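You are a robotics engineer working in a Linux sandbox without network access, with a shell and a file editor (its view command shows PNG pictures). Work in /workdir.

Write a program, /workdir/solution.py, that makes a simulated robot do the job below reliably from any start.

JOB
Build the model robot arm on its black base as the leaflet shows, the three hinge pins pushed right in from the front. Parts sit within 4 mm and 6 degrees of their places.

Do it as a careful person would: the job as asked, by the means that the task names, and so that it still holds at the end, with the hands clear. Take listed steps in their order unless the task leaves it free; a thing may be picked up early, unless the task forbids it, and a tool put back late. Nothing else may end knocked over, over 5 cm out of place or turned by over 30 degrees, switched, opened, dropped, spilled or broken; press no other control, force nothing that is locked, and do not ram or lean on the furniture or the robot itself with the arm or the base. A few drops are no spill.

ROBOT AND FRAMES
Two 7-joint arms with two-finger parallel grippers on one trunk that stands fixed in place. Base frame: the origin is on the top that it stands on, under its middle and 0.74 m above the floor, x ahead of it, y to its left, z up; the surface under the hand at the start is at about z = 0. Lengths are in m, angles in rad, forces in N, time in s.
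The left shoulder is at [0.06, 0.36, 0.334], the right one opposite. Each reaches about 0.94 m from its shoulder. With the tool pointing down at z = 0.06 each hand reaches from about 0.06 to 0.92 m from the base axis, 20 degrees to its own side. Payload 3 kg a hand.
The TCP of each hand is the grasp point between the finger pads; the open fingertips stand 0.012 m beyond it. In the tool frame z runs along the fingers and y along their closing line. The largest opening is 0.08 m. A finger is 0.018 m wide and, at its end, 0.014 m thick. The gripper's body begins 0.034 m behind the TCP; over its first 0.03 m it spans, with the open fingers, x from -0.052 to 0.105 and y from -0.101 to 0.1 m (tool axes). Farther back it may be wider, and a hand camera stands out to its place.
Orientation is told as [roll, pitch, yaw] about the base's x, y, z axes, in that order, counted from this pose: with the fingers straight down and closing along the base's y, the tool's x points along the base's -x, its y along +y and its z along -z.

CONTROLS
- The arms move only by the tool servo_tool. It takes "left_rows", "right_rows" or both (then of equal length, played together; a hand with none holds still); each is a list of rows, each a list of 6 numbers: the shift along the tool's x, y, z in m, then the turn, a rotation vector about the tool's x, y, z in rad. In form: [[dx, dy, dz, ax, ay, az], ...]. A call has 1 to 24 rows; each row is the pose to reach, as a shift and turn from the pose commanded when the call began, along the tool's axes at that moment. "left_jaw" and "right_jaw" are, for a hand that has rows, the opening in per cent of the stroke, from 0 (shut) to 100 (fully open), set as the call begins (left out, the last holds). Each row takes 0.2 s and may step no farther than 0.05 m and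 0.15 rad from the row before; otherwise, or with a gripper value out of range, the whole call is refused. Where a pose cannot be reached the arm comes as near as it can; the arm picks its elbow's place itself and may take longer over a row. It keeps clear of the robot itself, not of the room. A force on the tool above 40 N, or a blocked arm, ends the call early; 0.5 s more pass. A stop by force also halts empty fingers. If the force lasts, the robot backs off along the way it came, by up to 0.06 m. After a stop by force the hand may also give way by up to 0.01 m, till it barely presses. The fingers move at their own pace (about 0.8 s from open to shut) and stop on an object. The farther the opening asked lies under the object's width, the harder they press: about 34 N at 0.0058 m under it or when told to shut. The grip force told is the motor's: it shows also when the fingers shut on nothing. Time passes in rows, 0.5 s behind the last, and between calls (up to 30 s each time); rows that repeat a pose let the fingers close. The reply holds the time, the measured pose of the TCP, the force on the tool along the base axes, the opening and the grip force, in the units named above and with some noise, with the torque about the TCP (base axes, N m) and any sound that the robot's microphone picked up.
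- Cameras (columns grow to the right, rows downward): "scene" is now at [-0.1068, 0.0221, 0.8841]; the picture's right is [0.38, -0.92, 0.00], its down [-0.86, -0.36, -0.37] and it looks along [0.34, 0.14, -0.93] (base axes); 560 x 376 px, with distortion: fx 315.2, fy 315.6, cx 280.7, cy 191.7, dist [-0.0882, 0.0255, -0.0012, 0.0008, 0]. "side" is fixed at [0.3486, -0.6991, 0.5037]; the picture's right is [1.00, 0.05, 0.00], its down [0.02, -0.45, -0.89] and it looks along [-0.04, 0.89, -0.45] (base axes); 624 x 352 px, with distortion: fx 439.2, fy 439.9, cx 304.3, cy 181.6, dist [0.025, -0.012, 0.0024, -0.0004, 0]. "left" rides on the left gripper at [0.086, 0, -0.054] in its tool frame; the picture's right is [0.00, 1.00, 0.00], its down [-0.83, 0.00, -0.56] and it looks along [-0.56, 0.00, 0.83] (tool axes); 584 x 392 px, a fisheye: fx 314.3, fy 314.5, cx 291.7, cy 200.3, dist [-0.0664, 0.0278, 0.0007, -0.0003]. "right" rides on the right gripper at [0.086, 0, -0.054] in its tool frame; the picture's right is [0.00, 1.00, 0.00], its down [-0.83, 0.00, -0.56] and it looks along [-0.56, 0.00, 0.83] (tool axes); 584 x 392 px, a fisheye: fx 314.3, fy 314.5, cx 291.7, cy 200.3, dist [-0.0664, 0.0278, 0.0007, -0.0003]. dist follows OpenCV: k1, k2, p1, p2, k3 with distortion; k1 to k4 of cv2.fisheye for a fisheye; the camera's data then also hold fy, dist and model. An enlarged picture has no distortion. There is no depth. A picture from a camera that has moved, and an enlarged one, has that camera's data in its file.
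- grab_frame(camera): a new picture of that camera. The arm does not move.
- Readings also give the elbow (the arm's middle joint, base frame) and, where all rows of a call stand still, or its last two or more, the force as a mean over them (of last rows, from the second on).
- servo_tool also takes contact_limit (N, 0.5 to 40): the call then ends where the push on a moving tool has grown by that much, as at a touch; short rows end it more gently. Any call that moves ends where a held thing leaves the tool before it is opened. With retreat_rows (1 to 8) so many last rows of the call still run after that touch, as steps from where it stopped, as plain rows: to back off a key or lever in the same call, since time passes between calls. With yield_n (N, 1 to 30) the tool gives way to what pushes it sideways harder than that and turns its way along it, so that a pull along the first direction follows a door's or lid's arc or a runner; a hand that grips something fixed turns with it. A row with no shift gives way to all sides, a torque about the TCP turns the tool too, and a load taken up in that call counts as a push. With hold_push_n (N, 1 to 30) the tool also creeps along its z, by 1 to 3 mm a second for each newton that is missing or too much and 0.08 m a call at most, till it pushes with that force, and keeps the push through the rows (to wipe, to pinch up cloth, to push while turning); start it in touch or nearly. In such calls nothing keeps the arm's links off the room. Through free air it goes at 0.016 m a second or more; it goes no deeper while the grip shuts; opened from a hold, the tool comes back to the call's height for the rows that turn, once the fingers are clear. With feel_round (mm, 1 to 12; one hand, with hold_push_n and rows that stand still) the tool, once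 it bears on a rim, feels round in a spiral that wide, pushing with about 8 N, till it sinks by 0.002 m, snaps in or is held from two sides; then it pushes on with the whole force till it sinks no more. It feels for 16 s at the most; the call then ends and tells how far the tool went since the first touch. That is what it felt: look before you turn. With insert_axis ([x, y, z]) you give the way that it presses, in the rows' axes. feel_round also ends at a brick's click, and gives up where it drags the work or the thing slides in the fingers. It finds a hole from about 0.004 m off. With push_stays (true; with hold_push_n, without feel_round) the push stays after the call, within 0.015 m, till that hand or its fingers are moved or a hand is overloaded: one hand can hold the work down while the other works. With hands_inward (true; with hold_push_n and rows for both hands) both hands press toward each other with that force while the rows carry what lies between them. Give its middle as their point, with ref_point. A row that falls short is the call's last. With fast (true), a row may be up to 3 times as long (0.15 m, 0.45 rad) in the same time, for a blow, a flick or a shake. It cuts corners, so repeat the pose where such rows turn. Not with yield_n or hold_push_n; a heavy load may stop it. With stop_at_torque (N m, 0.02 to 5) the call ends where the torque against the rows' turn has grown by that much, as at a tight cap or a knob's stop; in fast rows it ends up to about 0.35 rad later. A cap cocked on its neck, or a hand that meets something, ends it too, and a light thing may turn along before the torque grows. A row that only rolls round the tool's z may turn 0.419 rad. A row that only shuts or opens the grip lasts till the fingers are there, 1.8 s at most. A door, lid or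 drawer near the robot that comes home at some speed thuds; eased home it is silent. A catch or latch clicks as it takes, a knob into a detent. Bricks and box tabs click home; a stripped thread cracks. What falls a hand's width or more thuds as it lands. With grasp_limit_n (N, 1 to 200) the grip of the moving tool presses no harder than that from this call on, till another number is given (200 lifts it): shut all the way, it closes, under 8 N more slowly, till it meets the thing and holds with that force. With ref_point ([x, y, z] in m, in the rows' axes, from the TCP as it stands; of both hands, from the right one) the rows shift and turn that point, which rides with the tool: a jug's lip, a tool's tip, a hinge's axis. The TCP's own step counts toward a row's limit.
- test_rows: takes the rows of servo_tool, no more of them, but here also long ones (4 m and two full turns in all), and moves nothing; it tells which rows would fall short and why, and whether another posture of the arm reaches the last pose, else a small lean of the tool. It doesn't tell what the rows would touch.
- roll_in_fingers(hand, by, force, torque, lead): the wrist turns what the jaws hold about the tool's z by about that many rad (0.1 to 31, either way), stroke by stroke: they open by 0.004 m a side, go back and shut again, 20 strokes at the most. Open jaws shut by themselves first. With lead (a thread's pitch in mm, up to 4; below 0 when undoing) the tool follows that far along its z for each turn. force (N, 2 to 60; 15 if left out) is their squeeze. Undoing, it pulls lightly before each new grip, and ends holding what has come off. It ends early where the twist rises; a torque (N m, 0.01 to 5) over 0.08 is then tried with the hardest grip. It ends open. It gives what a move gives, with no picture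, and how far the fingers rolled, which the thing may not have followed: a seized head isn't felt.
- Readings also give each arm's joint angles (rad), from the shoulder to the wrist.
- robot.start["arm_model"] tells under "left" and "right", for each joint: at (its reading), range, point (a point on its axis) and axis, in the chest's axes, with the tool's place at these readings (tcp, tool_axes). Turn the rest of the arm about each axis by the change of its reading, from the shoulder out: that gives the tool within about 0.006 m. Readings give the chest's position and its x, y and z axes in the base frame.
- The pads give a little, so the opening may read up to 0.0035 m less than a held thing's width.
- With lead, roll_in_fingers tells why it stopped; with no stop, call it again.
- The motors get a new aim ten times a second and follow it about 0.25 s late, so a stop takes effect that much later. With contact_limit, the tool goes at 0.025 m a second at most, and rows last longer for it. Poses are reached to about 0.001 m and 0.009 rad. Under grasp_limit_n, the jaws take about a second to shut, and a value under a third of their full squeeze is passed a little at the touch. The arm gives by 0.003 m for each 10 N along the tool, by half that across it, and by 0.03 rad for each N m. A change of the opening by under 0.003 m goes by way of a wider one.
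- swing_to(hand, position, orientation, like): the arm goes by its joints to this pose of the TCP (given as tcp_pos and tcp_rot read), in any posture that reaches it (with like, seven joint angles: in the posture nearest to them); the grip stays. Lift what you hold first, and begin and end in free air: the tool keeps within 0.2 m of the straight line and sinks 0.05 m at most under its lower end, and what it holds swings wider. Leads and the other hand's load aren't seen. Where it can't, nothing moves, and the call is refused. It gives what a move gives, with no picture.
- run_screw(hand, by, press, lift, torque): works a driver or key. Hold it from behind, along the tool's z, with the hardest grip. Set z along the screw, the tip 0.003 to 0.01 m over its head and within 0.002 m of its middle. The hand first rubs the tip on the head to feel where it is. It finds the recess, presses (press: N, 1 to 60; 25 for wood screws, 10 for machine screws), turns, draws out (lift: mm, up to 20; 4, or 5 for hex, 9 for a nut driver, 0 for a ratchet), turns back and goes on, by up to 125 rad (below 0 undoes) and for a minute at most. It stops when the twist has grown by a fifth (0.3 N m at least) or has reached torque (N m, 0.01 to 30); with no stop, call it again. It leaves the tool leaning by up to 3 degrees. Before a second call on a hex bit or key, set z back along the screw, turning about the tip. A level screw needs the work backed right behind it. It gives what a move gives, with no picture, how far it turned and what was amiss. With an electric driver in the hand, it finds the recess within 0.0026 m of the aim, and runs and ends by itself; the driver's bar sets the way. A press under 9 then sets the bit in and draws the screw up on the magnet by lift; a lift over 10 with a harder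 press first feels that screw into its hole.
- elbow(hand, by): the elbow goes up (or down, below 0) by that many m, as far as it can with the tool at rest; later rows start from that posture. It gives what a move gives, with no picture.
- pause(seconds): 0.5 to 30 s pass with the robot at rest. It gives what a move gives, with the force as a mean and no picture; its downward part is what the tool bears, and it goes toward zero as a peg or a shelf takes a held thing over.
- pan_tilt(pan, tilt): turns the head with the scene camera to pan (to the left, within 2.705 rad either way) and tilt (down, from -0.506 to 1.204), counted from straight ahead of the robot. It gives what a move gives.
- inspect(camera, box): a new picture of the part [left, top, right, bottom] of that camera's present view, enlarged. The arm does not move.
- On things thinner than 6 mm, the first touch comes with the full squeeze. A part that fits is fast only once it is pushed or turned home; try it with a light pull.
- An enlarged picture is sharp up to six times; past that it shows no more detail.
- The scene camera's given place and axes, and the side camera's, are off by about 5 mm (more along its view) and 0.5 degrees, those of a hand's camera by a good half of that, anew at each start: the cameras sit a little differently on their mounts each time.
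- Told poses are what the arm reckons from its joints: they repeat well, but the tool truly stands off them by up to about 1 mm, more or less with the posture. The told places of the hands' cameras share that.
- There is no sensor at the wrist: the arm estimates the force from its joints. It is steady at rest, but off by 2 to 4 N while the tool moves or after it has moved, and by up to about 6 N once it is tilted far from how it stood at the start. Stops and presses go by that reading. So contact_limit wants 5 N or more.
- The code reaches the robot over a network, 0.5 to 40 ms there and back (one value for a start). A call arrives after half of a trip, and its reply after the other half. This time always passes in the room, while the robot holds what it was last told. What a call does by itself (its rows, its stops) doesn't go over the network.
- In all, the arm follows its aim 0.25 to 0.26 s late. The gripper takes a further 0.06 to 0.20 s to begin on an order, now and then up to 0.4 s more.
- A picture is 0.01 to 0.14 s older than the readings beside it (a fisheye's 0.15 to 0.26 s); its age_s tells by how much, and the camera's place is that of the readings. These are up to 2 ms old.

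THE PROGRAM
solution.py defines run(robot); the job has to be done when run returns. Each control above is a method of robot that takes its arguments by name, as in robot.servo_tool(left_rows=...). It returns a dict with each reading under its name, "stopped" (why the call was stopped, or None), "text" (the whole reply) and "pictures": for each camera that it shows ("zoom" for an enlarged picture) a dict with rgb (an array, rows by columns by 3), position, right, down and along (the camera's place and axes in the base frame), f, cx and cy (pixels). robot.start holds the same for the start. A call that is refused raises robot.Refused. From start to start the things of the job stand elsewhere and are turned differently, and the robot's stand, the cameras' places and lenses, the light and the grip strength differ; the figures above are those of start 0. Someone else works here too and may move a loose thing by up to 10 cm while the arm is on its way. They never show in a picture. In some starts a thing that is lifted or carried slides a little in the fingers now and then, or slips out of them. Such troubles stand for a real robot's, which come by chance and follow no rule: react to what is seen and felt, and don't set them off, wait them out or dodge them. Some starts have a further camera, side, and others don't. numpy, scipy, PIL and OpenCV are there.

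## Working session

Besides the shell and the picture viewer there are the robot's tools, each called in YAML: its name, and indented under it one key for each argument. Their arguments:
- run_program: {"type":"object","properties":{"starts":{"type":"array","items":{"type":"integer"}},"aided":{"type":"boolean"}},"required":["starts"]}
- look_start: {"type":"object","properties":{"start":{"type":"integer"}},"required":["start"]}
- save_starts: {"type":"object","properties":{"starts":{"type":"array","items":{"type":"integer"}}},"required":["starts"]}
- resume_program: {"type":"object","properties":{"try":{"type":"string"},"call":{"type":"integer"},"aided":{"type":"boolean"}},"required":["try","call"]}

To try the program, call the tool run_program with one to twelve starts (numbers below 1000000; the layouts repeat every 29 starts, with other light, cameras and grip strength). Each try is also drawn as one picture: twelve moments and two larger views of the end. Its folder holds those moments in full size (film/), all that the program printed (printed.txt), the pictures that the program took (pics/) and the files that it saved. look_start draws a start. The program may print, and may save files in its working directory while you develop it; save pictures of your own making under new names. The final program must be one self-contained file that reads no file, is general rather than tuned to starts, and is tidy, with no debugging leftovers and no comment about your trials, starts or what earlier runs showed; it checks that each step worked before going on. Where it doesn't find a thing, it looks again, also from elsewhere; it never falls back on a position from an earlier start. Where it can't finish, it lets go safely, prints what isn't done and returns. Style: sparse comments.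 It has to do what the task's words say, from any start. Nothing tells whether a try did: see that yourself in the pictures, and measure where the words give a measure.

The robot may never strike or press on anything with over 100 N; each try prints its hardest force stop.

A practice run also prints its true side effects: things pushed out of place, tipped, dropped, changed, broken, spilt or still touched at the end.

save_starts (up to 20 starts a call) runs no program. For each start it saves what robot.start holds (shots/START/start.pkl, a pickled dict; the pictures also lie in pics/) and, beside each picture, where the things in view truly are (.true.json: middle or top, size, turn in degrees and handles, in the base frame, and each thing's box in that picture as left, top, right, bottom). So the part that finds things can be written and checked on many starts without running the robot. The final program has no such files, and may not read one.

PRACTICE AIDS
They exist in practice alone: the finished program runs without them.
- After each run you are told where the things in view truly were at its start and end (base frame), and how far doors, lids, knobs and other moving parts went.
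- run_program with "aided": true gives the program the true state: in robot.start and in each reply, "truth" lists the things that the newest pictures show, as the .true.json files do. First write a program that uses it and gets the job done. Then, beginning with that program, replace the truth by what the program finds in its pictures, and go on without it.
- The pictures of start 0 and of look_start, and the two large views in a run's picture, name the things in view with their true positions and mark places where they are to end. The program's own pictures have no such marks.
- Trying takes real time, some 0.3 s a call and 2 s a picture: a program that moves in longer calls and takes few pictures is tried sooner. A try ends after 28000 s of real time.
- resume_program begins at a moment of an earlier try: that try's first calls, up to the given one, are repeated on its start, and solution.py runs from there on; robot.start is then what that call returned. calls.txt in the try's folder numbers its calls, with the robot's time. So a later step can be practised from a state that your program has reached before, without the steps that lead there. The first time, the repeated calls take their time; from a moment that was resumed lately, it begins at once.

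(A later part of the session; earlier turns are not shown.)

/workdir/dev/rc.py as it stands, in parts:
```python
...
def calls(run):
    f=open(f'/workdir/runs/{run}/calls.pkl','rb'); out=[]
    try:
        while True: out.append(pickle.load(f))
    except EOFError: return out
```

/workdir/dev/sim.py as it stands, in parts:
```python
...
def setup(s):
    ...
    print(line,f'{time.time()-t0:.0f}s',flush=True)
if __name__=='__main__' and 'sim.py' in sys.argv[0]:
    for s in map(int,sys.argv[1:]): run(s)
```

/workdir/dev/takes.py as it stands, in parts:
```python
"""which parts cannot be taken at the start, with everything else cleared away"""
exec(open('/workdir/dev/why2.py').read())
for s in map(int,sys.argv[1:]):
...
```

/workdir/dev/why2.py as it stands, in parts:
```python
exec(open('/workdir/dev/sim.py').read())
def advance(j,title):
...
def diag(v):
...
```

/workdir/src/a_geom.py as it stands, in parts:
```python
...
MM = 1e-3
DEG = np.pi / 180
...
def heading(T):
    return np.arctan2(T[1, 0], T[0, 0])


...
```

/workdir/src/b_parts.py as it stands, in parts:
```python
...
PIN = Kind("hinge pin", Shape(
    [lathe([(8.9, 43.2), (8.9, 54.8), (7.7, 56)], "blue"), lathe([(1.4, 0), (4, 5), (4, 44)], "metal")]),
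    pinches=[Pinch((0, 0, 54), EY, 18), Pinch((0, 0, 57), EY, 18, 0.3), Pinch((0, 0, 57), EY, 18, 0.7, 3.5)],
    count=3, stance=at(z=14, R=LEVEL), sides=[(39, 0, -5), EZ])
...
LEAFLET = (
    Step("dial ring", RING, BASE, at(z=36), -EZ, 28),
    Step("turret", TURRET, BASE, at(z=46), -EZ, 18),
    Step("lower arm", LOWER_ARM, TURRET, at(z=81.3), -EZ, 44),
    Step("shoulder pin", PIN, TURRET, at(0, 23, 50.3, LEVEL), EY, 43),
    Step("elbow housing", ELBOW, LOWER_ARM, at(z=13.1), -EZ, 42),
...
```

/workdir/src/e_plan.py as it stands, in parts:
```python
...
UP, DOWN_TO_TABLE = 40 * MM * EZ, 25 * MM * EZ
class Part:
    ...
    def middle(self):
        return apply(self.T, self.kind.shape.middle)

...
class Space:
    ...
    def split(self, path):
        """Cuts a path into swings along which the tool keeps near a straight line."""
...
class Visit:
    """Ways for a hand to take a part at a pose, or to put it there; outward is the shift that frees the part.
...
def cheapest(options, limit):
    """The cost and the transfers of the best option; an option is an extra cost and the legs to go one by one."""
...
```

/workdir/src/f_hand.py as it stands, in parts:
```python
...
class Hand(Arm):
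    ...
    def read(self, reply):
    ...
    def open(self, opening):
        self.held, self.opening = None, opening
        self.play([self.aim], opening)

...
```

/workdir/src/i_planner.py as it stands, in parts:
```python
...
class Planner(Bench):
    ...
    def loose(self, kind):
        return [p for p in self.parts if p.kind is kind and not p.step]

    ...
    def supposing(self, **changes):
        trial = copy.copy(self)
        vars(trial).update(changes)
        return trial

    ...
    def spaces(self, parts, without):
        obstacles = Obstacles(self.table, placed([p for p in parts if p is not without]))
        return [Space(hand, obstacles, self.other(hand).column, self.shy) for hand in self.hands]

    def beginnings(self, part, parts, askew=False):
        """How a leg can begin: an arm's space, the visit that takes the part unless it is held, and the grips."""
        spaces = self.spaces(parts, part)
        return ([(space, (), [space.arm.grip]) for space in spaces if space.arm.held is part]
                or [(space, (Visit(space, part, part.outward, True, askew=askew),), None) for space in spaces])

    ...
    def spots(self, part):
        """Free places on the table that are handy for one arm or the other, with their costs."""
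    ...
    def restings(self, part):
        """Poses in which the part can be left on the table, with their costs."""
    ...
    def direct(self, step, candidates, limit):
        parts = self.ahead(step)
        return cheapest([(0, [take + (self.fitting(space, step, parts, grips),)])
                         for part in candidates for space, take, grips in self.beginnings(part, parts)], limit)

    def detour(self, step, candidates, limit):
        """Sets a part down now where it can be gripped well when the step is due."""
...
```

```bash
cd /workdir; grep -E "STEP|MISHAP|PRESS|UNFIT|END|trouble|site|plan|refused|halved" runs/029_start22/log.txt | cut -c1-220 | head -90
```

```text
 42/4.5   trouble 0.000 dial ring
 43/4.5   plan dial ring 12.000 0.628 1
 43/4.5   plan turret 12.000 0.758 1
 44/4.6   plan lower arm 12.000 3.126 1
 45/4.6   plan shoulder pin 12.000 1.392 1
 45/4.6   plan elbow housing 12.000 2.963 1
 48/4.7   plan elbow pin 12.000 3.615 1
 48/4.7   plan base motor 12.000 1.239 1
 48/4.7   plan shelf motor 12.000 -0.674 1
 48/4.7   plan top motor 12.000 -0.626 1
 48/4.7   plan forearm 12.000 0.817 1
 48/4.7   plan wrist housing 12.000 0.391 1
 62/5.0   plan wrist pin 12.000 inf 0
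 90/5.5   plan wrist pin 4.000 inf 0
118/6.0   plan wrist pin -4.000 inf 0
134/6.3   plan wrist pin -10.000 2.983 1
134/6.3   plan tool flange 12.000 -0.189 1
134/6.3   plan stylus 12.000 -0.091 1
134/6.3   plan dial ring 12.000 0.628 1
134/6.3 STEP dial ring | dial ring right fit [ 0.  0. -1.] [ 0. -0. -1.] skew 0.000 [ 0.31 -0.04  0.04]
138/8.1   plan turret 12.000 0.752 1
138/8.1 STEP turret | turret left fit [-0. -0. -1.] [-0. -0. -1.] skew 0.000 [ 0.31 -0.04  0.08]
142/10.0   plan lower arm 12.000 2.993 1
142/10.0 STEP lower arm | lower arm right fit [ 0.17 -0.04 -0.99] [ 0.97  0.18 -0.17] skew 0.000 [ 0.31 -0.04  0.13]
145/11.4   plan shoulder pin 12.000 1.408 1
145/11.4 STEP shoulder pin | hinge pin left fit [ 0.23 -0.13 -0.97] [ 0.13  0.72 -0.68] skew 0.000 [ 0.3  -0.04  0.1 ]
155/13.7   plan elbow housing 12.000 3.056 1
155/13.7 STEP elbow housing | elbow housing right fit [-0.17 -0.03 -0.99] [ 0.97  0.17 -0.18] skew 0.000 [ 0.3  -0.01  0.19]
168/16.5   plan elbow pin 12.000 3.616 1
168/16.5 STEP elbow pin | hinge pin left fit [ 0.24 -0.13 -0.96] [ 0.17  0.52 -0.84] skew 0.000 [ 0.3  -0.04  0.16]
176/18.7 PRESS elbow pin 1.562 ('left', array([ 0.6 ,  0.28, -0.75]), np.float64(0.6469627237650889))
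180/19.4   plan base motor 12.000 1.409 1
180/19.4 STEP base motor | axis motor left fit [-0.11 -0.57 -0.82] [ 0.1  -0.56 -0.82] skew 0.000 [0.3  0.01 0.03]
181/20.1 halved 3 left [-0.784, 0.723, 1.197, 2.651, -0.375, 0.147, -1.138] [-0.751, 0.49, 0.884, 2.45, -2.452, 0.248, 1.279]
184/21.2   plan shelf motor 12.000 -0.674 1
184/21.2 STEP shelf motor | axis motor right fit [ 0.  0. -1.] [ 0.01 -0.   -1.  ] skew 0.000 [0.29 0.02 0.21]
189/22.8   plan top motor 12.000 -0.627 1
189/22.8 STEP top motor | axis motor left fit [ 0.17 -0.03 -0.98] [ 0.18 -0.03 -0.98] skew 0.000 [ 0.31 -0.03  0.24]
192/24.0   plan forearm 12.000 0.758 1
192/24.0 STEP forearm | forearm left fit [-0.33  0.   -0.94] [-0.06  0.31 -0.95] skew 0.000 [ 0.31 -0.08  0.2 ]
215/26.3 PRESS forearm 1.334 ('left', array([ 0.05,  0.19, -0.98]), np.float64(0.22086217248086867))
217/26.9   plan wrist housing 12.000 0.414 1
217/26.9 STEP wrist housing | wrist housing right fit [-0.05 -0.17 -0.98] [ 0.04 -0.13 -0.99] skew 0.000 [ 0.32 -0.14  0.2 ]
217/27.5 halved 3 right [1.204, 0.394, -1.293, 2.672, -2.637, -0.442, 1.319] [1.45, -0.412, -1.263, 2.746, -1.92, 0.511, 0.473]
235/30.0   plan wrist pin 12.000 inf 0
261/30.4   plan wrist pin 4.000 inf 0
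288/30.9   plan wrist pin -4.000 inf 0
303/31.1   plan wrist pin -10.000 2.689 1
303/31.1 STEP wrist pin | hinge pin left fit [ 0.01 -0.   -1.  ] [-0.05  0.28 -0.96] skew 0.000 [ 0.31 -0.12  0.2 ]
304/31.6 halved 3 left [1.422, 0.394, -0.15, 2.253, 0.52, 0.681, 1.047] [1.321, 0.655, 0.0, 1.774, -0.01, 0.707, 0.801]
304/31.6 halved 2 left [1.361, 0.529, -0.065, 2.009, 0.243, 0.696, 0.932] [1.321, 0.655, 0.0, 1.774, -0.01, 0.707, 0.801]
304/31.7 halved 1 left [1.344, 0.595, -0.035, 1.888, 0.124, 0.705, 0.862] [1.321, 0.655, 0.0, 1.774, -0.01, 0.707, 0.801]
304/31.7 halved 0 left [1.351, 0.627, -0.038, 1.829, 0.077, 0.707, 0.819] [1.321, 0.655, 0.0, 1.774, -0.01, 0.707, 0.801]
304/31.7 refused it found no way there; nothing moved left [1.351, 0.627, -0.038, 1.829, 0.077, 0.707, 0.819] [1.321, 0.655, 0.0, 1.774, -0.01, 0.707, 0.801] [0.784, -0.599, 0.007, 1.499, 0.01, 1.641, -0.009] None
304/31.7 halved 3 left [1.351, 0.627, -0.038, 1.829, 0.077, 0.707, 0.819] [1.321, 0.655, 0.0, 1.774, -0.01, 0.707, 0.801]
304/31.7 halved 2 left [1.351, 0.627, -0.038, 1.829, 0.077, 0.707, 0.819] [1.336, 0.641, -0.019, 1.801, 0.033, 0.707, 0.81]
304/31.7 halved 1 left [1.325, 0.635, -0.007, 1.815, 0.038, 0.705, 0.82] [1.336, 0.641, -0.019, 1.801, 0.033, 0.707, 0.81]
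304/31.7 halved 0 left [1.325, 0.635, -0.007, 1.815, 0.038, 0.705, 0.82] [1.331, 0.638, -0.013, 1.808, 0.036, 0.706, 0.815]
304/31.7 refused it found no way there; nothing moved left [1.325, 0.635, -0.007, 1.815, 0.038, 0.705, 0.82] [1.321, 0.655, 0.0, 1.774, -0.01, 0.707, 0.801] [0.784, -0.599, 0.007, 1.499, 0.01, 1.641, -0.009] None
304/31.7 halved 3 left [1.325, 0.635, -0.007, 1.815, 0.038, 0.705, 0.82] [1.321, 0.655, 0.0, 1.774, -0.01, 0.707, 0.801]
304/31.7 halved 2 left [1.325, 0.635, -0.007, 1.815, 0.038, 0.705, 0.82] [1.323, 0.645, -0.003, 1.794, 0.014, 0.706, 0.811]
304/31.7 halved 1 left [1.325, 0.635, -0.007, 1.815, 0.038, 0.705, 0.82] [1.324, 0.64, -0.005, 1.805, 0.026, 0.705, 0.815]
304/31.7 halved 0 left [1.325, 0.635, -0.007, 1.815, 0.038, 0.705, 0.82] [1.325, 0.638, -0.006, 1.81, 0.032, 0.705, 0.818]
304/31.7 refused it found no way there; nothing moved left [1.325, 0.635, -0.007, 1.815, 0.038, 0.705, 0.82] [1.321, 0.655, 0.0, 1.774, -0.01, 0.707, 0.801] [0.784, -0.599, 0.007, 1.499, 0.01, 1.641, -0.009] None
304/31.7 halved 3 left [1.325, 0.635, -0.007, 1.815, 0.038, 0.705, 0.82] [1.321, 0.655, 0.0, 1.774, -0.01, 0.707, 0.801]
304/31.7 halved 2 left [1.325, 0.635, -0.007, 1.815, 0.038, 0.705, 0.82] [1.323, 0.645, -0.003, 1.794, 0.014, 0.706, 0.811]
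304/31.7 halved 1 left [1.325, 0.635, -0.007, 1.815, 0.038, 0.705, 0.82] [1.324, 0.64, -0.005, 1.805, 0.026, 0.705, 0.815]
304/31.7 halved 0 left [1.325, 0.635, -0.007, 1.815, 0.038, 0.705, 0.82] [1.325, 0.638, -0.006, 1.81, 0.032, 0.705, 0.818]
304/31.7 refused it found no way there; nothing moved left [1.325, 0.635, -0.007, 1.815, 0.038, 0.705, 0.82] [1.321, 0.655, 0.0, 1.774, -0.01, 0.707, 0.801] [0.784, -0.599, 0.007, 1.499, 0.01, 1.641, -0.009] None
304/31.7 halved 3 left [1.325, 0.635, -0.007, 1.815, 0.038, 0.705, 0.82] [1.321, 0.655, 0.0, 1.774, -0.01, 0.707, 0.801]
304/31.7 halved 2 left [1.325, 0.635, -0.007, 1.815, 0.038, 0.705, 0.82] [1.323, 0.645, -0.003, 1.794, 0.014, 0.706, 0.811]
304/31.7 halved 1 left [1.325, 0.635, -0.007, 1.815, 0.038, 0.705, 0.82] [1.324, 0.64, -0.005, 1.805, 0.026, 0.705, 0.815]
304/31.7 halved 0 left [1.325, 0.635, -0.007, 1.815, 0.038, 0.705, 0.82] [1.325, 0.638, -0.006, 1.81, 0.032, 0.705, 0.818]
304/31.7 refused it found no way there; nothing moved left [1.325, 0.635, -0.007, 1.815, 0.038, 0.705, 0.82] [1.321, 0.655, 0.0, 1.774, -0.01, 0.707, 0.801] [0.784, -0.599, 0.007, 1.499, 0.01, 1.641, -0.009] None
304/31.7 halved 3 left [1.325, 0.635, -0.007, 1.815, 0.038, 0.705, 0.82] [1.321, 0.655, 0.0, 1.774, -0.01, 0.707, 0.801]
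304/31.7 halved 2 left [1.325, 0.635, -0.007, 1.815, 0.038, 0.705, 0.82] [1.323, 0.645, -0.003, 1.794, 0.014, 0.706, 0.811]
304/31.8 halved 1 left [1.325, 0.635, -0.007, 1.815, 0.038, 0.705, 0.82] [1.324, 0.64, -0.005, 1.805, 0.026, 0.705, 0.815]
304/31.8 halved 0 left [1.325, 0.635, -0.007, 1.815, 0.038, 0.705, 0.82] [1.325, 0.638, -0.006, 1.81, 0.032, 0.705, 0.818]
304/31.8 refused it found no way there; nothing moved left [1.325, 0.635, -0.007, 1.815, 0.038, 0.705, 0.82] [1.321, 0.655, 0.0, 1.774, -0.01, 0.707, 0.801] [0.784, -0.599, 0.007, 1.499, 0.01, 1.641, -0.009] None
304/31.8 halved 3 left [1.325, 0.635, -0.007, 1.815, 0.038, 0.705, 0.82] [1.321, 0.655, 0.0, 1.774, -0.01, 0.707, 0.801]
304/31.8 halved 2 left [1.325, 0.635, -0.007, 1.815, 0.038, 0.705, 0.82] [1.323, 0.645, -0.003, 1.794, 0.014, 0.706, 0.811]
304/31.8 halved 1 left [1.325, 0.635, -0.007, 1.815, 0.038, 0.705, 0.82] [1.324, 0.64, -0.005, 1.805, 0.026, 0.705, 0.815]
304/31.8 halved 0 left [1.325, 0.635, -0.007, 1.815, 0.038, 0.705, 0.82] [1.325, 0.638, -0.006, 1.81, 0.032, 0.705, 0.818]
304/31.8 refused it found no way there; nothing moved left [1.325, 0.635, -0.007, 1.815, 0.038, 0.705, 0.82] [1.321, 0.655, 0.0, 1.774, -0.01, 0.707, 0.801] [0.784, -0.599, 0.007, 1.499, 0.01, 1.641, -0.009] None
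304/31.8 halved 3 left [1.325, 0.635, -0.007, 1.815, 0.038, 0.705, 0.82] [1.321, 0.655, 0.0, 1.774, -0.01, 0.707, 0.801]
304/31.8 halved 2 left [1.325, 0.635, -0.007, 1.815, 0.038, 0.705, 0.82] [1.323, 0.645, -0.003, 1.794, 0.014, 0.706, 0.811]
304/31.8 halved 1 left [1.325, 0.635, -0.007, 1.815, 0.038, 0.705, 0.82] [1.324, 0.64, -0.005, 1.805, 0.026, 0.705, 0.815]
304/31.8 halved 0 left [1.325, 0.635, -0.007, 1.815, 0.038, 0.705, 0.82] [1.325, 0.638, -0.006, 1.81, 0.032, 0.705, 0.818]
304/31.8 refused it found no way there; nothing moved left [1.325, 0.635, -0.007, 1.815, 0.038, 0.705, 0.82] [1.321, 0.655, 0.0, 1.774, -0.01, 0.707, 0.801] [0.784, -0.599, 0.007, 1.499, 0.01, 1.641, -0.009] None
304/31.8 MISHAP no way for the left arm
```

```bash
cd /workdir; export OMP_NUM_THREADS=1 OPENBLAS_NUM_THREADS=1; cat > /tmp/t22.py <<'E'
exec(open('/workdir/dev/why2.py').read().split("if __name__")[0].replace("exec(open('/workdir/dev/sim.py').read())","exec(open('/workdir/dev/sim.py').read().split('if __name__')[0])"))
j=setup(22)
for p in j.parts: print(p.kind.name,p.middle.round(3),round(heading(p.T)/DEG), p.T[:3,2].round(2))
for p in j.loose(PIN):
    for shy in (12,4,-4,-10):
        t=j.supposing(shy=shy*MM)
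        print(p.middle[:2],shy,*[diag(Visit(x,p,UP,True)) for x in t.spaces(j.parts,p)],sep=' | ')
        print('    ',[round(cheapest([(0,[take])],20)[0],2) for _,take,_ in t.beginnings(p,j.parts,True)])
E
python /tmp/t22.py; ls runs/029_start22 shots/22 shots/22/pics
```

```text
base [ 0.304 -0.029  0.032] -80 [-0.  0.  1.]
parts rack [ 0.419 -0.308  0.019] -90 [-0.   -0.01  1.  ]
pin rest [ 0.276 -0.253  0.007] 60 [-0.01  0.01  1.  ]
dial ring [0.351 0.187 0.005] 34 [-0. -0.  1.]
lower arm [0.444 0.149 0.01 ] 78 [ 0.98 -0.2  -0.  ]
forearm [ 0.13  -0.052  0.017] -4 [-0.  0.  1.]
turret [0.173 0.073 0.035] 148 [0. 0. 1.]
wrist housing [ 0.304 -0.381  0.018] -107 [0. 0. 1.]
axis motor [ 0.531 -0.361  0.02 ] -7 [-0. -0.  1.]
axis motor [0.397 0.045 0.021] -11 [-0.  0.  1.]
tool flange [ 0.149 -0.164  0.019] 7 [0.01 0.   1.  ]
stylus [ 0.419 -0.429  0.046] -89 [-0.   -0.01  1.  ]
hinge pin [ 0.274 -0.252  0.013] -119 [-0.88  0.48 -0.01]
hinge pin [ 0.299 -0.208  0.013] -120 [-0.87  0.5  -0.  ]
hinge pin [ 0.25  -0.295  0.013] -120 [-0.86  0.5  -0.01]
axis motor [ 0.477 -0.204  0.02 ] -9 [-0.  0.  1.]
elbow housing [0.462 0.231 0.02 ] -81 [0.99 0.15 0.  ]
[ 0.274 -0.252] | 12 | l: hand 131/1868 ik 131 free 104 best 40mm ball 0(link 0) lean 49 | r: hand 131/1868 ik 131 free 103 best 40mm ball 0(link 0) lean 49
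     [np.float64(0.23), np.float64(0.9)]
[ 0.274 -0.252] | 4 | l: hand 131/1868 ik 131 free 118 best 40mm ball 0(link 0) lean 49 | r: hand 131/1868 ik 131 free 112 best 40mm ball 0(link 0) lean 49
     [np.float64(0.01), np.float64(0.9)]
[ 0.274 -0.252] | -4 | l: hand 131/1868 ik 131 free 123 best 40mm ball 0(link 0) lean 49 | r: hand 131/1868 ik 131 free 121 best 40mm ball 0(link 0) lean 49
     [np.float64(-0.01), np.float64(0.9)]
[ 0.274 -0.252] | -10 | l: hand 131/1868 ik 131 free 126 best 40mm ball 0(link 0) lean 49 | r: hand 131/1868 ik 131 free 123 best 40mm ball 0(link 0) lean 49
     [np.float64(-0.01), np.float64(0.9)]
[ 0.299 -0.208] | 12 | l: hand 128/1876 ik 128 free 128 best 40mm ball 0(link 0) lean 50 | r: hand 128/1876 ik 128 free 128 best 40mm ball 0(link 0) lean 50
     [np.float64(-0.03), np.float64(0.7)]
[ 0.299 -0.208] | 4 | l: hand 128/1876 ik 128 free 128 best 40mm ball 0(link 0) lean 50 | r: hand 128/1876 ik 128 free 128 best 40mm ball 0(link 0) lean 50
     [np.float64(-0.03), np.float64(0.7)]
[ 0.299 -0.208] | -4 | l: hand 128/1876 ik 128 free 128 best 40mm ball 0(link 0) lean 50 | r: hand 128/1876 ik 128 free 128 best 40mm ball 0(link 0) lean 50
     [np.float64(-0.03), np.float64(0.7)]
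[ 0.299 -0.208] | -10 | l: hand 128/1876 ik 128 free 128 best 40mm ball 0(link 0) lean 50 | r: hand 128/1876 ik 128 free 128 best 40mm ball 0(link 0) lean 50
     [np.float64(-0.03), np.float64(0.7)]
[ 0.25  -0.295] | 12 | l: hand 124/1868 ik 123 free 22 best 27mm ball 40(link 7) lean 39 | r: hand 124/1868 ik 110 free 23 best 27mm ball 34(link 7) lean 39
     [np.float64(1.61), inf]
[ 0.25  -0.295] | 4 | l: hand 124/1868 ik 123 free 41 best 35mm ball 40(link 7) lean 39 | r: hand 124/1868 ik 110 free 42 best 35mm ball 34(link 7) lean 39
     [np.float64(0.96), np.float64(1.67)]
[ 0.25  -0.295] | -4 | l: hand 124/1868 ik 123 free 51 best 40mm ball 0(link 0) lean 39 | r: hand 124/1868 ik 110 free 52 best 40mm ball 0(link 0) lean 39
     [np.float64(0.6), np.float64(1.22)]
[ 0.25  -0.295] | -10 | l: hand 124/1868 ik 123 free 67 best 40mm ball 0(link 0) lean 34 | r: hand 124/1868 ik 110 free 68 best 40mm ball 0(link 0) lean 34
     [np.float64(0.42), np.float64(1.01)]
runs/029_start22:
calls.pkl
calls.txt
end.pkl
film
film.png
log.txt
looks.pkl
map.pkl
pics
printed.txt
solution.py
survey1.pkl
survey10.pkl
survey11.pkl
survey12.pkl
survey2.pkl
survey3.pkl
survey4.pkl
survey5.pkl
survey6.pkl
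survey7.pkl
survey8.pkl
survey9.pkl

shots/22:
pics
start.pkl

shots/22/pics:
000_left.json
000_left.png
000_left.true.json
000_right.json
000_right.png
000_right.true.json
000_scene.json
000_scene.png
000_scene.true.json
000_side.json
000_side.png
000_side.true.json
```

```bash
cd /workdir; export OMP_NUM_THREADS=1 OPENBLAS_NUM_THREADS=1; cat > /tmp/t22.py <<'E'
exec(open('/workdir/dev/why2.py').read().split("if __name__")[0].replace("exec(open('/workdir/dev/sim.py').read())","exec(open('/workdir/dev/sim.py').read().split('if __name__')[0])"))
j=setup(22)
for st in LEAFLET:
    if st.kind is PIN:
        for p in j.loose(PIN):
            t0=time.time(); d=j.direct(st,[p],9); t1=time.time(); e=j.detour(st,[p],14)
            print(st.title,p.middle[:2],round(d[0],2),round(t1-t0,1),round(e[0],2),round(time.time()-t1,1),flush=True)
p=j.loose(PIN)[2]
print(len(j.restings(p)),[c for c,_ in j.spots(p)],[c for _,c in j.spots(p)])
E
python /tmp/t22.py
```

```text
shoulder pin [ 0.274 -0.252] 2.91 1.5 inf 8.3
shoulder pin [ 0.299 -0.208] 1.39 0.3 inf 8.6
shoulder pin [ 0.25  -0.295] inf 0.7 inf 10.1
elbow pin [ 0.274 -0.252] 3.61 1.6 inf 9.3
elbow pin [ 0.299 -0.208] 1.52 0.3 inf 9.6
elbow pin [ 0.25  -0.295] inf 0.7 inf 10.5
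wrist pin [ 0.274 -0.252] 2.47 1.2 4.6 4.1
wrist pin [ 0.299 -0.208] 1.41 0.5 4.03 4.1
wrist pin [ 0.25  -0.295] inf 0.8 inf 13.7
52 [np.float64(0.0), np.float64(0.003189212725303004), np.float64(0.0), np.float64(0.04824794126571977)] [array([0.48, 0.4 , 0.  ]), array([ 0.54, -0.48,  0.  ]), array([0.56, 0.34, 0.  ]), array([0.12, 0.18, 0.  ])]
```

```bash
cd /workdir; grep -n "STEP" runs/029_start10/log.txt | head -3 | cut -c1-200; awk 'NR>0' runs/029_start10/log.txt | sed -n "$(grep -n 'STEP' runs/029_start10/log.txt | head -1 | cut -d: -f1),+36p" | sed "s/\[.stops so far[^]]*\]//; s/  */ /g" | cut -c1-260
```

```text
70: 48/4.5 STEP dial ring | base left aside [ 0. -0. -1.] [-0. -0. -1.] skew 0.000 [0.33 0.03 0.03]
109: 61/6.3 STEP dial ring | axis motor left aside [ 0.33  0.08 -0.94] [ 0.17 -0.3  -0.94] skew 0.000 [ 0.56 -0.3   0.01]
138: 64/7.5 STEP dial ring | wrist housing right aside [-0.16 -0.07 -0.98] [ 0.17  0.   -0.98] skew 0.000 [ 0.56 -0.44  0.02]
 48/4.5 STEP dial ring | base left aside [ 0. -0. -1.] [-0. -0. -1.] skew 0.000 [0.33 0.03 0.03]
 48/4.8 play left 1 {'left_jaw': 52.5} err [-0.01 0.2 0.14 2.68 3.12 -1. ] F [-1.84 0.69 0.3 ] w 0.042 
 48/4.9 swing right t 118.800 dq [-0.03 0. 0.03 -0. 0.01 0. -0. ] err [ 0.09 -0.11 0.24 -4.07 -0.56 -1. ] 
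 48/4.9 swing left t 120.900 dq [-0.03 -0. 0.03 0. 0. -0. -0. ] err [-0.08 -0. -0.43 2.97 0.08 -0.1 ] 
 48/5.0 swing left t 123.300 dq [ 0.03 0. -0.03 -0. 0. 0. -0. ] err [-0.12 -0.35 -0.51 3.37 1.05 -1.68] 
 48/5.0 swing left t 125.800 dq [ 0.01 -0.02 -0.01 0. 0.02 -0.01 -0.02] err [-0.32 0.23 0.22 -0.06 4.77 -1.1 ] 
 48/5.0 swing left t 127.000 dq [ 0. -0. 0. 0. -0.01 -0. -0. ] err [-0.82 0.08 0.05 1.96 -4.77 -8.21] 
 48/5.1 spot 0.976 312 [ 0.42 0.06 -0.57 3.19 4.37 -0.23]
 48/5.1 kept 10 pick
 48/5.1 play left 5 {} err [-0.67 0.11 0.25 -4.48 3.09 -1.97] F [-1.5 -0.3 1. ] w 0.042 
 48/5.2 spot 0.925 299 [-0.48 0.17 0.05 -0.31 -6.58 0.1 ]
 48/5.2 kept 11 pick
 48/5.2 play left 2 {} err [-0.41 0.11 0.14 -0.84 -1.55 -2.1 ] F [-0.9 -0.8 0.7] w 0.042 
 48/5.3 play left 13 {'contact_limit': 10} err [-0.43 -0.32 -0.11 -0.84 -1.55 -2.1 ] F [-1.5 -1.5 0.7] w 0.042 
 48/5.4 play left 1 {'left_jaw': 0.0} err [-0.43 -0.22 -0.11 -0.84 -1.55 -1.1 ] F [-1.5 -1.69 0.64] w 0.024 
 48/5.5 play left 8 {} err [ 0.24 -0.69 0.59 -0.47 4.44 -2.1 ] F [ -2.5 -0.8 -26. ] w 0.024 
 48/5.6 swing left t 140.700 dq [ 0.01 -0. -0. -0. -0. -0. 0.01] err [-0.3 -0.95 -0.24 0.55 -3.43 1.48] 
 49/5.7 starts [(0.9, 136), (0.97, 136)] 5
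 49/5.7 align [(0.96, 229)] held [ 1.04 -0.52 0.55 -1.12 -18.03 0.46] host [] wrong [-1.1 -0.9 -0. ]
 49/5.7 kept 12 align base
 49/5.7 play left 2 {} err [-0.78 -1.38 -0.18 -2.09 -1.77 1.97] F [ -0.9 -1. -23.6] w 0.024 
 49/5.8 play left 3 {} err [ 0.22 -0.18 -0.38 0.19 3.87 0.96] F [ 0. -0.1 -23.2] w 0.024 
 49/5.9 play left 7 {'contact_limit': 5} err [0.34 0.52 4.12 0.19 3.87 0.96] F [ -0.5 -0.3 -23.5] w 0.024 stopped in row 6 (left hand): the force on the tool changed by as much as was asked; the commanded pose now lies on the row's line, as far along as the to
 49/6.0 play left 3 {'contact_limit': 5} err [0.24 0.41 4.12 2.6 5.91 2.97] F [ -2.4 -0.7 -24.2] w 0.024 stopped in row 2 (left hand): the force on the tool changed by as much as was asked; the commanded pose now lies on the row's line, as far along as the too
 49/6.0 play left 3 {'contact_limit': 5} err [ 0.01 0.43 2.92 -3.13 -3.48 1.97] F [ -2.1 0.2 -23.1] w 0.024 stopped in row 3 (left hand): the force on the tool changed by as much as was asked; the commanded pose now lies on the row's line, as far along as the 
 49/6.0 play left 1 {'left_jaw': 52.5} err [ 0.7 -0.8 -0.2 -0. -0. 0. ] F [ -2.68 1.69 -19.91] w 0.024 stopped in row 1 (left hand): the force on the tool passed its limit at 40 N (the readings are from after the stop); the commanded pose is now the measured o
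 49/6.1 play left 8 {} err [-0.4 0.48 -0.18 1.71 -1.04 0.05] F [-0.8 -0.6 -0.8] w 0.024 
 49/6.1 spot 0.928 315 [-1.25 0.44 -0.35 3.24 -1.89 2.88]
 49/6.1 kept 13 pick
 55/6.2 trouble 0.000 dial ring
 56/6.2 plan dial ring 12.000 0.397 1
 56/6.2 plan turret 12.000 -0.575 1
 56/6.2 plan lower arm 12.000 0.856 1
 56/6.2 plan shoulder pin 12.000 1.508 1
 56/6.2 plan elbow housing 12.000 -0.665 1
 58/6.3 plan elbow pin 12.000 2.311 1
 58/6.3 plan base motor 12.000 2.022 1
```

```bash
cd /workdir; cat dev/rc.py; cat > /tmp/c.py <<'E'
exec(open('/workdir/dev/rc.py').read())
cs=calls('029_start10')
for i,(n,a,r) in enumerate(cs):
    if isinstance(r,dict) and r.get('stopped') and '40 N' in r['stopped']:
        for k in range(i-3,i+2):
            n,a,r=cs[k]; print(k,n,{x:(y if 'rows' not in x else len(y)) for x,y in a.items()}); print('   ',' / '.join(l for l in r['text'].splitlines() if not l.startswith(('right','chest','head','left_joint','left_elb')))[:900])
        break
E
python /tmp/c.py; cat runs/029_start10/printed.txt
```

```text
import pickle,numpy as np
np.set_printoptions(precision=3,suppress=True,linewidth=200)
def calls(run):
    f=open(f'/workdir/runs/{run}/calls.pkl','rb'); out=[]
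    try:
        while True: out.append(pickle.load(f))
    except EOFError: return out
98 servo_tool {'left_rows': 7, 'contact_limit': 5}
    time: 147.0 / left_tcp_pos: [0.326, 0.0332, 0.0585] / left_tcp_rot: [0.003, 0.015, 2.594] / left_contact_force: [-0.5, -0.3, -23.5] / left_wrist_torque: [0.16, -0.01, 0.08] / left_grip_width: 0.024 / left_grip_force: 28.7 / left joints allow a turn about the tool's z of: [1.745, -4.712] / stopped in row 6 (left hand): the force on the tool changed by as much as was asked; the commanded pose now lies on the row's line, as far along as the tool got
99 servo_tool {'left_rows': 3, 'contact_limit': 5}
    time: 148.0 / left_tcp_pos: [0.3259, 0.0331, 0.0585] / left_tcp_rot: [0.002, 0.012, 2.596] / left_contact_force: [-2.4, -0.7, -24.2] / left_wrist_torque: [0.11, -0.19, 0.06] / left_grip_width: 0.024 / left_grip_force: 28.8 / left joints allow a turn about the tool's z of: [1.745, -4.712] / stopped in row 2 (left hand): the force on the tool changed by as much as was asked; the commanded pose now lies on the row's line, as far along as the tool got
100 servo_tool {'left_rows': 3, 'contact_limit': 5}
    time: 149.2 / left_tcp_pos: [0.3257, 0.0331, 0.0573] / left_tcp_rot: [0.002, 0.023, 2.595] / left_contact_force: [-2.1, 0.2, -23.1] / left_wrist_torque: [0.04, -0.13, 0.09] / left_grip_width: 0.024 / left_grip_force: 28.9 / left joints allow a turn about the tool's z of: [1.745, -4.712] / stopped in row 3 (left hand): the force on the tool changed by as much as was asked; the commanded pose now lies on the row's line, as far along as the tool got
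101 servo_tool {'left_rows': 1, 'left_jaw': 52.5}
    time: 149.9 / left_tcp_pos: [0.3264, 0.0323, 0.0571] / left_tcp_rot: [0.002, 0.023, 2.595] / left_contact_force: [0.4, 1.8, 1.0] / left_mean force: [-2.68, 1.69, -19.91] / left_wrist_torque: [-0.04, -0.24, 0.13] / left_grip_width: 0.024 / left_grip_force: 1.4 / left joints allow a turn about the tool's z of: [1.745, -4.712] / stops so far: 1, the hardest at 40 N / stopped in row 1 (left hand): the force on the tool passed its limit at 40 N (the readings are from after the stop); the commanded pose is now the measured one
102 servo_tool {'left_rows': 8}
    time: 152.1 / left_tcp_pos: [0.3239, 0.0346, 0.1321] / left_tcp_rot: [0.0, 0.023, 2.595] / left_contact_force: [-0.8, -0.6, -0.8] / left_wrist_torque: [0.16, -0.11, 0.15] / left_grip_width: 0.0235 / left_grip_force: 0.0 / left joints allow a turn about the tool's z of: [1.571, -4.712] / stops so far: 1, the hardest at 40 N
```

```bash
cd /workdir; cat dev/mock.py | head -150; grep -nE "STEP|MISHAP|PRESS|UNFIT|END|TROUBLE|gone|survey |  found" runs/m3_1/log.txt | sed 's/  */ /g' | cut -c1-170 | sed -n '18,75p'
```

```text
"""a kinematic stand-in for the robot, with drawn pictures and troubles: mock.py START SEED TROUBLE"""
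import sys,os
exec(open('/workdir/dev/sim.py').read().replace("'sim.py' in","'nosim' in").replace('def run(s)','def rehearse(s)'))
exec(open('/workdir/dev/hooks.py').read())
COL=dict(black=(35,34,33),grey=(130,125,122),teal=(70,112,110),blue=(65,90,132),yellow=(200,167,66),red=(170,72,59),white=(215,207,203),metal=(175,170,165))
SUN=unit(np.array([.35,.55,.8]))
@functools.cache
def soft(so):
    if so.bevel<.002: return so
    dirs=unit(np.array([d for d in itertools.product((-1,-.4,0,.4,1),repeat=3) if max(map(abs,d))==1]))
    core=so.corners-np.sign(so.corners-so.middle)*so.bevel
    return Solid((core[:,None]+dirs*so.bevel).reshape(-1,3)/MM,so.colour)
class Mock:
    class Refused(Exception): pass
    def __init__(s,start,seed,trouble):
        j=setup(start); s.parts=j.parts; s.start=j.robot.start; s.rng=np.random.default_rng(seed); s.tr=trouble; s.j=j; s.t=0
        s.arm={n:Arm(s.start,n) for n in('left','right')}; s.q={n:np.array(s.start[n+'_joint angles']) for n in s.arm}
        s.aim={n:s.arm[n].tool(s.q[n]) for n in s.arm}; s.w={n:.08 for n in s.arm}; s.held={n:None for n in s.arm}; s.off={n:np.eye(4) for n in s.arm}
        s.scene=pose(np.array([[.2002,-.9798,0],[-.9021,-.1843,-.3901],[.3822,.0781,-.9208]]).T,(-.1017,.0119,.8856)); s.scene=camera_pose(dict(right=s.scene[:3,0],down=s.scene[:3,1],along=s.scene[:3,2],position=s.scene[:3,3]))
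        s.fix={n:pose(turn(s.rng.normal(0,.003,3)),s.rng.normal(0,.002,3)) for n in('left','right','scene')}; s.stuck={}
    def luck(s,p): return s.rng.random()<p*s.tr
    def T(s,n): return s.arm[n].tool(s.q[n])
    def reply(s,stopped=None,text=''):
        s.t+=1; r=dict(stopped=stopped,text=text,time=s.t,pictures={})
        for n in s.arm:
            T=s.T(n); r.update({n+'_tcp_pos':T[:3,3],n+'_tcp_rot':Rotation.from_matrix(T[:3,:3]@FINGERS_DOWN).as_euler('xyz'),n+'_joint angles':s.q[n],n+'_grip_width':s.w[n],n+'_contact_force':[0,0,0]})
        r['truth']=[dict(name=p.kind.name,centre=p.middle) for p in s.parts if p.kind in (BASE,*PARTS)]
        return r
    def carry(s,n):
        if s.held[n]: s.j.shift(s.held[n],s.T(n)@s.off[n])
    def free_spot(s,p,near,stance=0):
        obs=Obstacles(s.j.table,placed([o for o in s.parts if o is not p]))
        for k in range(300):
            T=shifted(pose(rz(s.rng.uniform(0,7)))@p.kind.stances[stance],np.r_[near[:2]+s.rng.normal(0,.05,2),0])
            c=apply(T,p.kind.shape.corners); T[2,3]-=c[:,2].min(); c[:,2]=.016
            if obs.room(c).min()>.012 and c[:,0].min()>.1: return T
        return p.T
    def seat_of(s,p):
        for st in s.j.undone():
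            if st.kind is p.kind and any(o.kind is st.host and(o.step or o.kind is BASE) for o in s.parts):
                G=s.j.goal(st); d=p.kind.nearest(p.T,G)[:3,3]-G[:3,3]; w=s.j.way(st); side=np.linalg.norm(d-w*(d@w))
                if side<.012 and -.006<-d@w<st.depth+.003: return st,-d@w,side
        return None,None,None
    def jaw(s,n,v):
        T=s.T(n); p=s.held[n]
        if p and v>s.w[n]:
            s.held[n]=None; st,short,side=s.seat_of(p)
            if st and short<st.depth-.003:
                left=short if st.level else 0
                if st.level and s.luck(.3): left=s.rng.uniform(.002,.012)
                p.T=shifted(s.j.goal(st),-s.j.way(st)*max(left,0)); p.step=st; note('MOCK fitted',st.title,left,side)
                for o in s.parts:
                    if o.step and o.kind is PIN and s.luck(.03): o.T=shifted(o.T,-s.j.way(o.step)*.007); note('MOCK pin slid')
            else:
                low=p.corners[:,2].min(); note('MOCK let go',p.kind.name,low)
                if low>.012: p.T=s.free_spot(p,p.middle)
                else: p.T=shifted(p.T,-min(low,.003)*EZ)
        if s.held[n]: return
        if v<s.w[n]:
            line=np.array([(x,y,z) for x in(-.006,0,.006) for z in(-.002,.004,.01) for y in np.arange(-.04,.04,.0005) if abs(y)<s.w[n]/2])
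            for p in s.parts:
                inside=p.kind.shape.distance(apply(inv(p.T)@T,line))<0
                if inside.any() and np.ptp(line[inside,1])>v and p.kind in(BASE,*PARTS):
                    y=line[inside,1]; s.w[n]=np.ptp(y); s.held[n]=p; p.step=None; s.off[n]=shifted(inv(T)@p.T,-(y.min()+y.max())/2*EY); s.carry(n); return
        s.w[n]=v
    def servo_tool(s,contact_limit=None,**a):
        n='left' if 'left_rows' in a else 'right'; rows=np.array(a[n+'_rows']); assert 1<=len(rows)<=24
        poses=[s.aim[n]@pose(turn(r[3:]),r[:3]) for r in rows]
        if any(np.greater(gap(A,B),(.05,.15)).any() for A,B in zip([s.aim[n]]+poses,poses)): raise s.Refused('step')
        if n+'_jaw' in a: s.jaw(n,a[n+'_jaw']*.0008)
        for P in poses:
            for Q in straight(s.T(n),P,.001):
                q=s.arm[n].follow(s.q[n],[Q,Q])[0][0,-1]; old=s.q[n]; p=s.held[n]; was=p and s.seat_of(p)[1]; z=p and p.corners[:,2].min(); s.q[n]=q; s.carry(n); hit=False
                if p:
                    st,short,side=s.seat_of(p)
                    if st and was is not None and short<was:
                        if was>st.depth and s.luck(.04): s.stuck[st]=s.rng.uniform(0,st.depth)
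                        hit=short<-.0005 or(side>.0015 and short<st.depth) or short<s.stuck.get(st,-1)
                        if hit: s.stuck.pop(st,0); note('MOCK hit',short,side)
                    hit=hit or p.corners[:,2].min()<min(-.001,z-1e-4) and p.kind is not STYLUS
                elif s.w[n]<.002:
                    tips=apply(s.T(n),FINGER_SKIN)
                    for o in s.parts:
                        if o.step and o.step.level and o.kind.shape.distance(apply(inv(o.T),tips)).min()<0 and (Q[:3,3]-s.arm[n].tool(old)[:3,3])@s.j.way(o.step)>0:
                            w=s.j.way(o.step)
                            while (s.j.goal(o.step)[:3,3]-o.T[:3,3])@w<.0003 and s.j.host(o.step).step and s.j.host(o.step).step.level and s.j.way(s.j.host(o.step).step)@w>.9: o=s.j.host(o.step)
                            left=(s.j.goal(o.step)[:3,3]-o.T[:3,3])@w; hit=left<.0003; s.j.shift(o,shifted(o.T,w*min(left,.001)))
                if hit: s.q[n]=old; s.carry(n); s.aim[n]=s.T(n); return s.reply('touch')
        s.aim[n]=poses[-1]; return s.reply()
    def test_rows(s,**a): return dict(text='fall short' if s.luck(.02) else 'fine',stopped=None)
    def pause(s,seconds): return s.reply()
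    def pan_tilt(s,pan,tilt): return s.reply()
    def swing_to(s,hand,position,orientation,like):
        n=hand
        if s.luck(.02): raise s.Refused('no')
        s.q[n]=np.array(like); s.aim[n]=s.T(n); p=s.held[n]
        if p and p.kind is not BASE:
            if s.luck(.08): s.off[n]=twisted(s.off[n],np.r_[s.rng.normal(0,.002),0,s.rng.normal(0,.002),0,s.rng.normal(0,.12),0],np.zeros(3)); note('MOCK slid')
            if s.luck(.03):
                s.held[n]=None; s.w[n]=0; p.T=s.free_spot(p,p.middle,s.rng.integers(len(p.kind.stances))); note('MOCK dropped',p.kind.name,p.middle)
        elif not p:
            for o in s.parts:
                if o.kind in PARTS and not o.step and o not in s.held.values() and np.linalg.norm(o.middle-position)<.1 and s.luck(.06):
                    o.T=s.free_spot(o,o.middle,int(o.kind in(PIN,STYLUS))); note('MOCK moved',o.kind.name)
        s.carry(n); return s.reply()
    def data(s,c):
        T=s.scene if c=='scene' else s.T(c)@MOUNT
        return T,dict(position=T[:3,3],right=T[:3,0],down=T[:3,1],along=T[:3,2])
    def grab_frame(s,camera): return dict(pictures={camera:s.data(camera)[1]})
    def inspect(s,camera,box):
        L=s.start['pictures'][camera]; T,d=s.data(camera); l,t,r,b=box; assert r>l and b>t and l>=0 and t>=0 and r<=L['rgb'].shape[1] and b<=L['rgb'].shape[0]
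        K=np.array([[L['f'],0,L['cx']],[0,L['f'],L['cy']],[0,0,1]]); uv=np.array([[(l,t),(r,t),(l,b),(r,b)]],float)
        v=(cv2.fisheye.undistortPoints if L.get('model')=='fisheye' else cv2.undistortPoints)(uv,K,np.array(L['dist'])).reshape(-1,2)
        f=500/np.ptp(v,axis=0).max(); W,H=(np.ptp(v,axis=0)*f).astype(int); c=-v.min(0)*f
        P=Picture(np.zeros((H,W,3)),T@s.fix[camera],f,c); rays=P.rays(np.mgrid[:H,:W][::-1].transpose(1,2,0)).astype(np.float32)
        g=P.eye+rays*(-P.eye[2]/np.minimum(rays[...,2:],-1e-3)); top=(g[...,0]<.785)&(g[...,0]>-.15)&(abs(g[...,1]-.1)<.95)
        rgb=np.where(top[...,None],np.float32((170,135,100)),np.float32((150,150,150))); depth=np.full((H,W),9,np.float32)
        for p in s.parts:
            for k,so in enumerate(p.kind.shape.solids):
                so=soft(so); cs=apply(p.T,so.corners)
                if ((cs-P.eye)@P.T[:3,2]).min()<.01: continue
                uv=P.project(cs)
                if (uv.max(0)<0).any() or (uv.min(0)>(W,H)).any(): continue
                m=np.zeros((H,W),np.uint8); cv2.fillConvexPoly(m,cv2.convexHull(np.round(uv.clip(-2e4,2e4)*16).astype(np.int32)),1,shift=4); i=np.nonzero(m)
                if not len(i[0]): continue
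                N=so.planes[:,:3]@p.T[:3,:3].T; D=so.planes[:,3]+N@(P.eye-p.T[:3,3]); N,D=N[D>0].astype(np.float32),D[D>0].astype(np.float32)
                if not len(D): continue
                tt=D/np.maximum(-rays[i]@N.T,1e-3); face=tt.argmax(1); tt=tt.max(1); col=np.outer(.72+.3*N[face]@SUN,COL[so.colour])
                for out,nrm,hosts,_ in p.kind.shape.mouths:
                    if k in hosts and np.ndim(nrm)==1:
                        m[:]=0; cv2.fillConvexPoly(m,cv2.convexHull(np.round(P.project(apply(p.T,out)).clip(-2e4,2e4)*16).astype(np.int32)),1,shift=4)
                        col[(m[i]>0)&(N[face]@(p.T[:3,:3]@nrm)>.99)]*=.55
                near=tt<depth[i]; i=(i[0][near],i[1][near]); depth[i]=tt[near]; rgb[i]=col[near]
        rgb=cv2.GaussianBlur(rgb,(0,0),.8)+s.rng.normal(0,1,(H,W,1))
        return dict(pictures=dict(zoom=dict(d,rgb=rgb.clip(0,255).astype(np.uint8),f=f,cx=c[0],cy=c[1])))
if __name__=='__main__' and 'mock.py' in sys.argv[0]:
    a,b,c=int(sys.argv[1]),int(sys.argv[2]),float(sys.argv[3]); d=f'/workdir/runs/m{a}_{b}'; os.system(f'rm -rf {d}; mkdir {d}'); os.chdir(d)
    m=Mock(a,b,c); run(m)
    print(a,b,'truth:',[st.title for st in LEAFLET if not m.j.fitted(st) or gap(st.kind.nearest(m.j.fitted(st).T,m.j.goal(st)),m.j.goal(st))[0]>.004],f'{time.process_time():.0f}s')
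62: 19/0.3 survey 1 3 lacking []
87: 55/0.9 STEP dial ring | dial ring left fit [ 0.17 0.02 -0.98] [-0.17 0.02 -0.98] skew 0.000 [0.28 0.09 0.04]
130: 58/1.0 STEP turret | turret left fit [-0. -0. -1.] [ 0. -0. -1.] skew 0.000 [0.28 0.09 0.08]
173: 62/1.0 STEP lower arm | lower arm left fit [-0.63 -0.14 -0.77] [-0.76 0.08 -0.64] skew 0.000 [0.28 0.09 0.13]
218: 66/1.1 STEP shoulder pin | hinge pin left fit [ 0.24 -0.11 -0.97] [ 0.33 0.65 -0.68] skew 0.000 [0.27 0.09 0.1 ]
268: 70/1.2 STEP elbow housing | elbow housing right fit [-0.15 0.09 -0.98] [-0.17 0.02 -0.99] skew 0.000 [0.28 0.11 0.18]
324: 79/1.3 STEP elbow pin | hinge pin left fit [ 0.32 -0.13 -0.94] [ 0.39 0.43 -0.81] skew 0.000 [0.28 0.09 0.16]
412: 93/1.6 PRESS elbow pin 10.945 ('right', array([ 0.47, -0.36, -0.81]), np.float64(0.992211714533195))
435: 97/1.6 STEP base motor | axis motor left fit [ 0.15 0.55 -0.82] [-0.06 -0.57 -0.82] skew 0.000 [0.29 0.14 0.03]
456: 99/1.7 MISHAP the axis motor or its seat does not look as it should
472:101/1.7 survey 2 1 lacking []
473:101/1.7 STEP base motor | axis motor left fit [-0.34 -0.47 -0.82] [-0.34 -0.47 -0.82] skew 0.000 [0.29 0.14 0.03]
479:103/1.7 STEP base motor | axis motor left aside [-0. 0.51 -0.86] [-0. 0.51 -0.86] skew 0.000 [0.48 0.36 0.02]
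493:104/1.8 STEP base motor | axis motor right fit [ 0.01 0.57 -0.82] [-0.06 -0.57 -0.82] skew 0.000 [0.29 0.14 0.03]
539:108/1.8 STEP shelf motor | axis motor right fit [ 0. -0. -1.] [ 0. -0. -1.] skew 0.000 [0.28 0.14 0.21]
583:111/1.9 STEP top motor | axis motor right fit [ 0. -0.01 -1. ] [ 0. -0. -1.] skew 0.000 [0.28 0.09 0.24]
608:113/1.9 STEP top motor | axis motor right fit [ 0.14 0.19 -0.97] [ 0.14 0.19 -0.97] skew 0.000 [0.28 0.09 0.24]
611:113/1.9 MISHAP the axis motor has left the fingers
622:114/1.9 found axis motor scene 1 0.764 [ 0.21 -0.02 0.02] -170.598
623:114/1.9 survey 3 1 lacking []
632:146/2.5 MISHAP no way to fit the top motor
642:147/2.5 survey 4 1 lacking []
647:164/2.8 MISHAP no way to fit the top motor
657:165/2.8 survey 5 1 lacking []
662:182/3.0 MISHAP no way to fit the top motor
672:183/3.1 survey 6 1 lacking []
677:199/3.3 MISHAP no way to fit the top motor
687:201/3.4 survey 7 1 lacking []
692:216/3.6 MISHAP no way to fit the top motor
702:218/3.6 survey 8 1 lacking []
707:233/3.9 MISHAP no way to fit the top motor
717:235/3.9 survey 9 1 lacking []
722:250/4.2 MISHAP no way to fit the top motor
732:251/4.2 survey 10 1 lacking []
737:267/4.5 MISHAP no way to fit the top motor
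747:269/4.5 survey 11 1 lacking []
752:286/4.8 MISHAP no way to fit the top motor
762:287/4.8 survey 12 1 lacking []
767:304/5.1 MISHAP no way to fit the top motor
770:304/5.1 END rss 462 began 22:30
```

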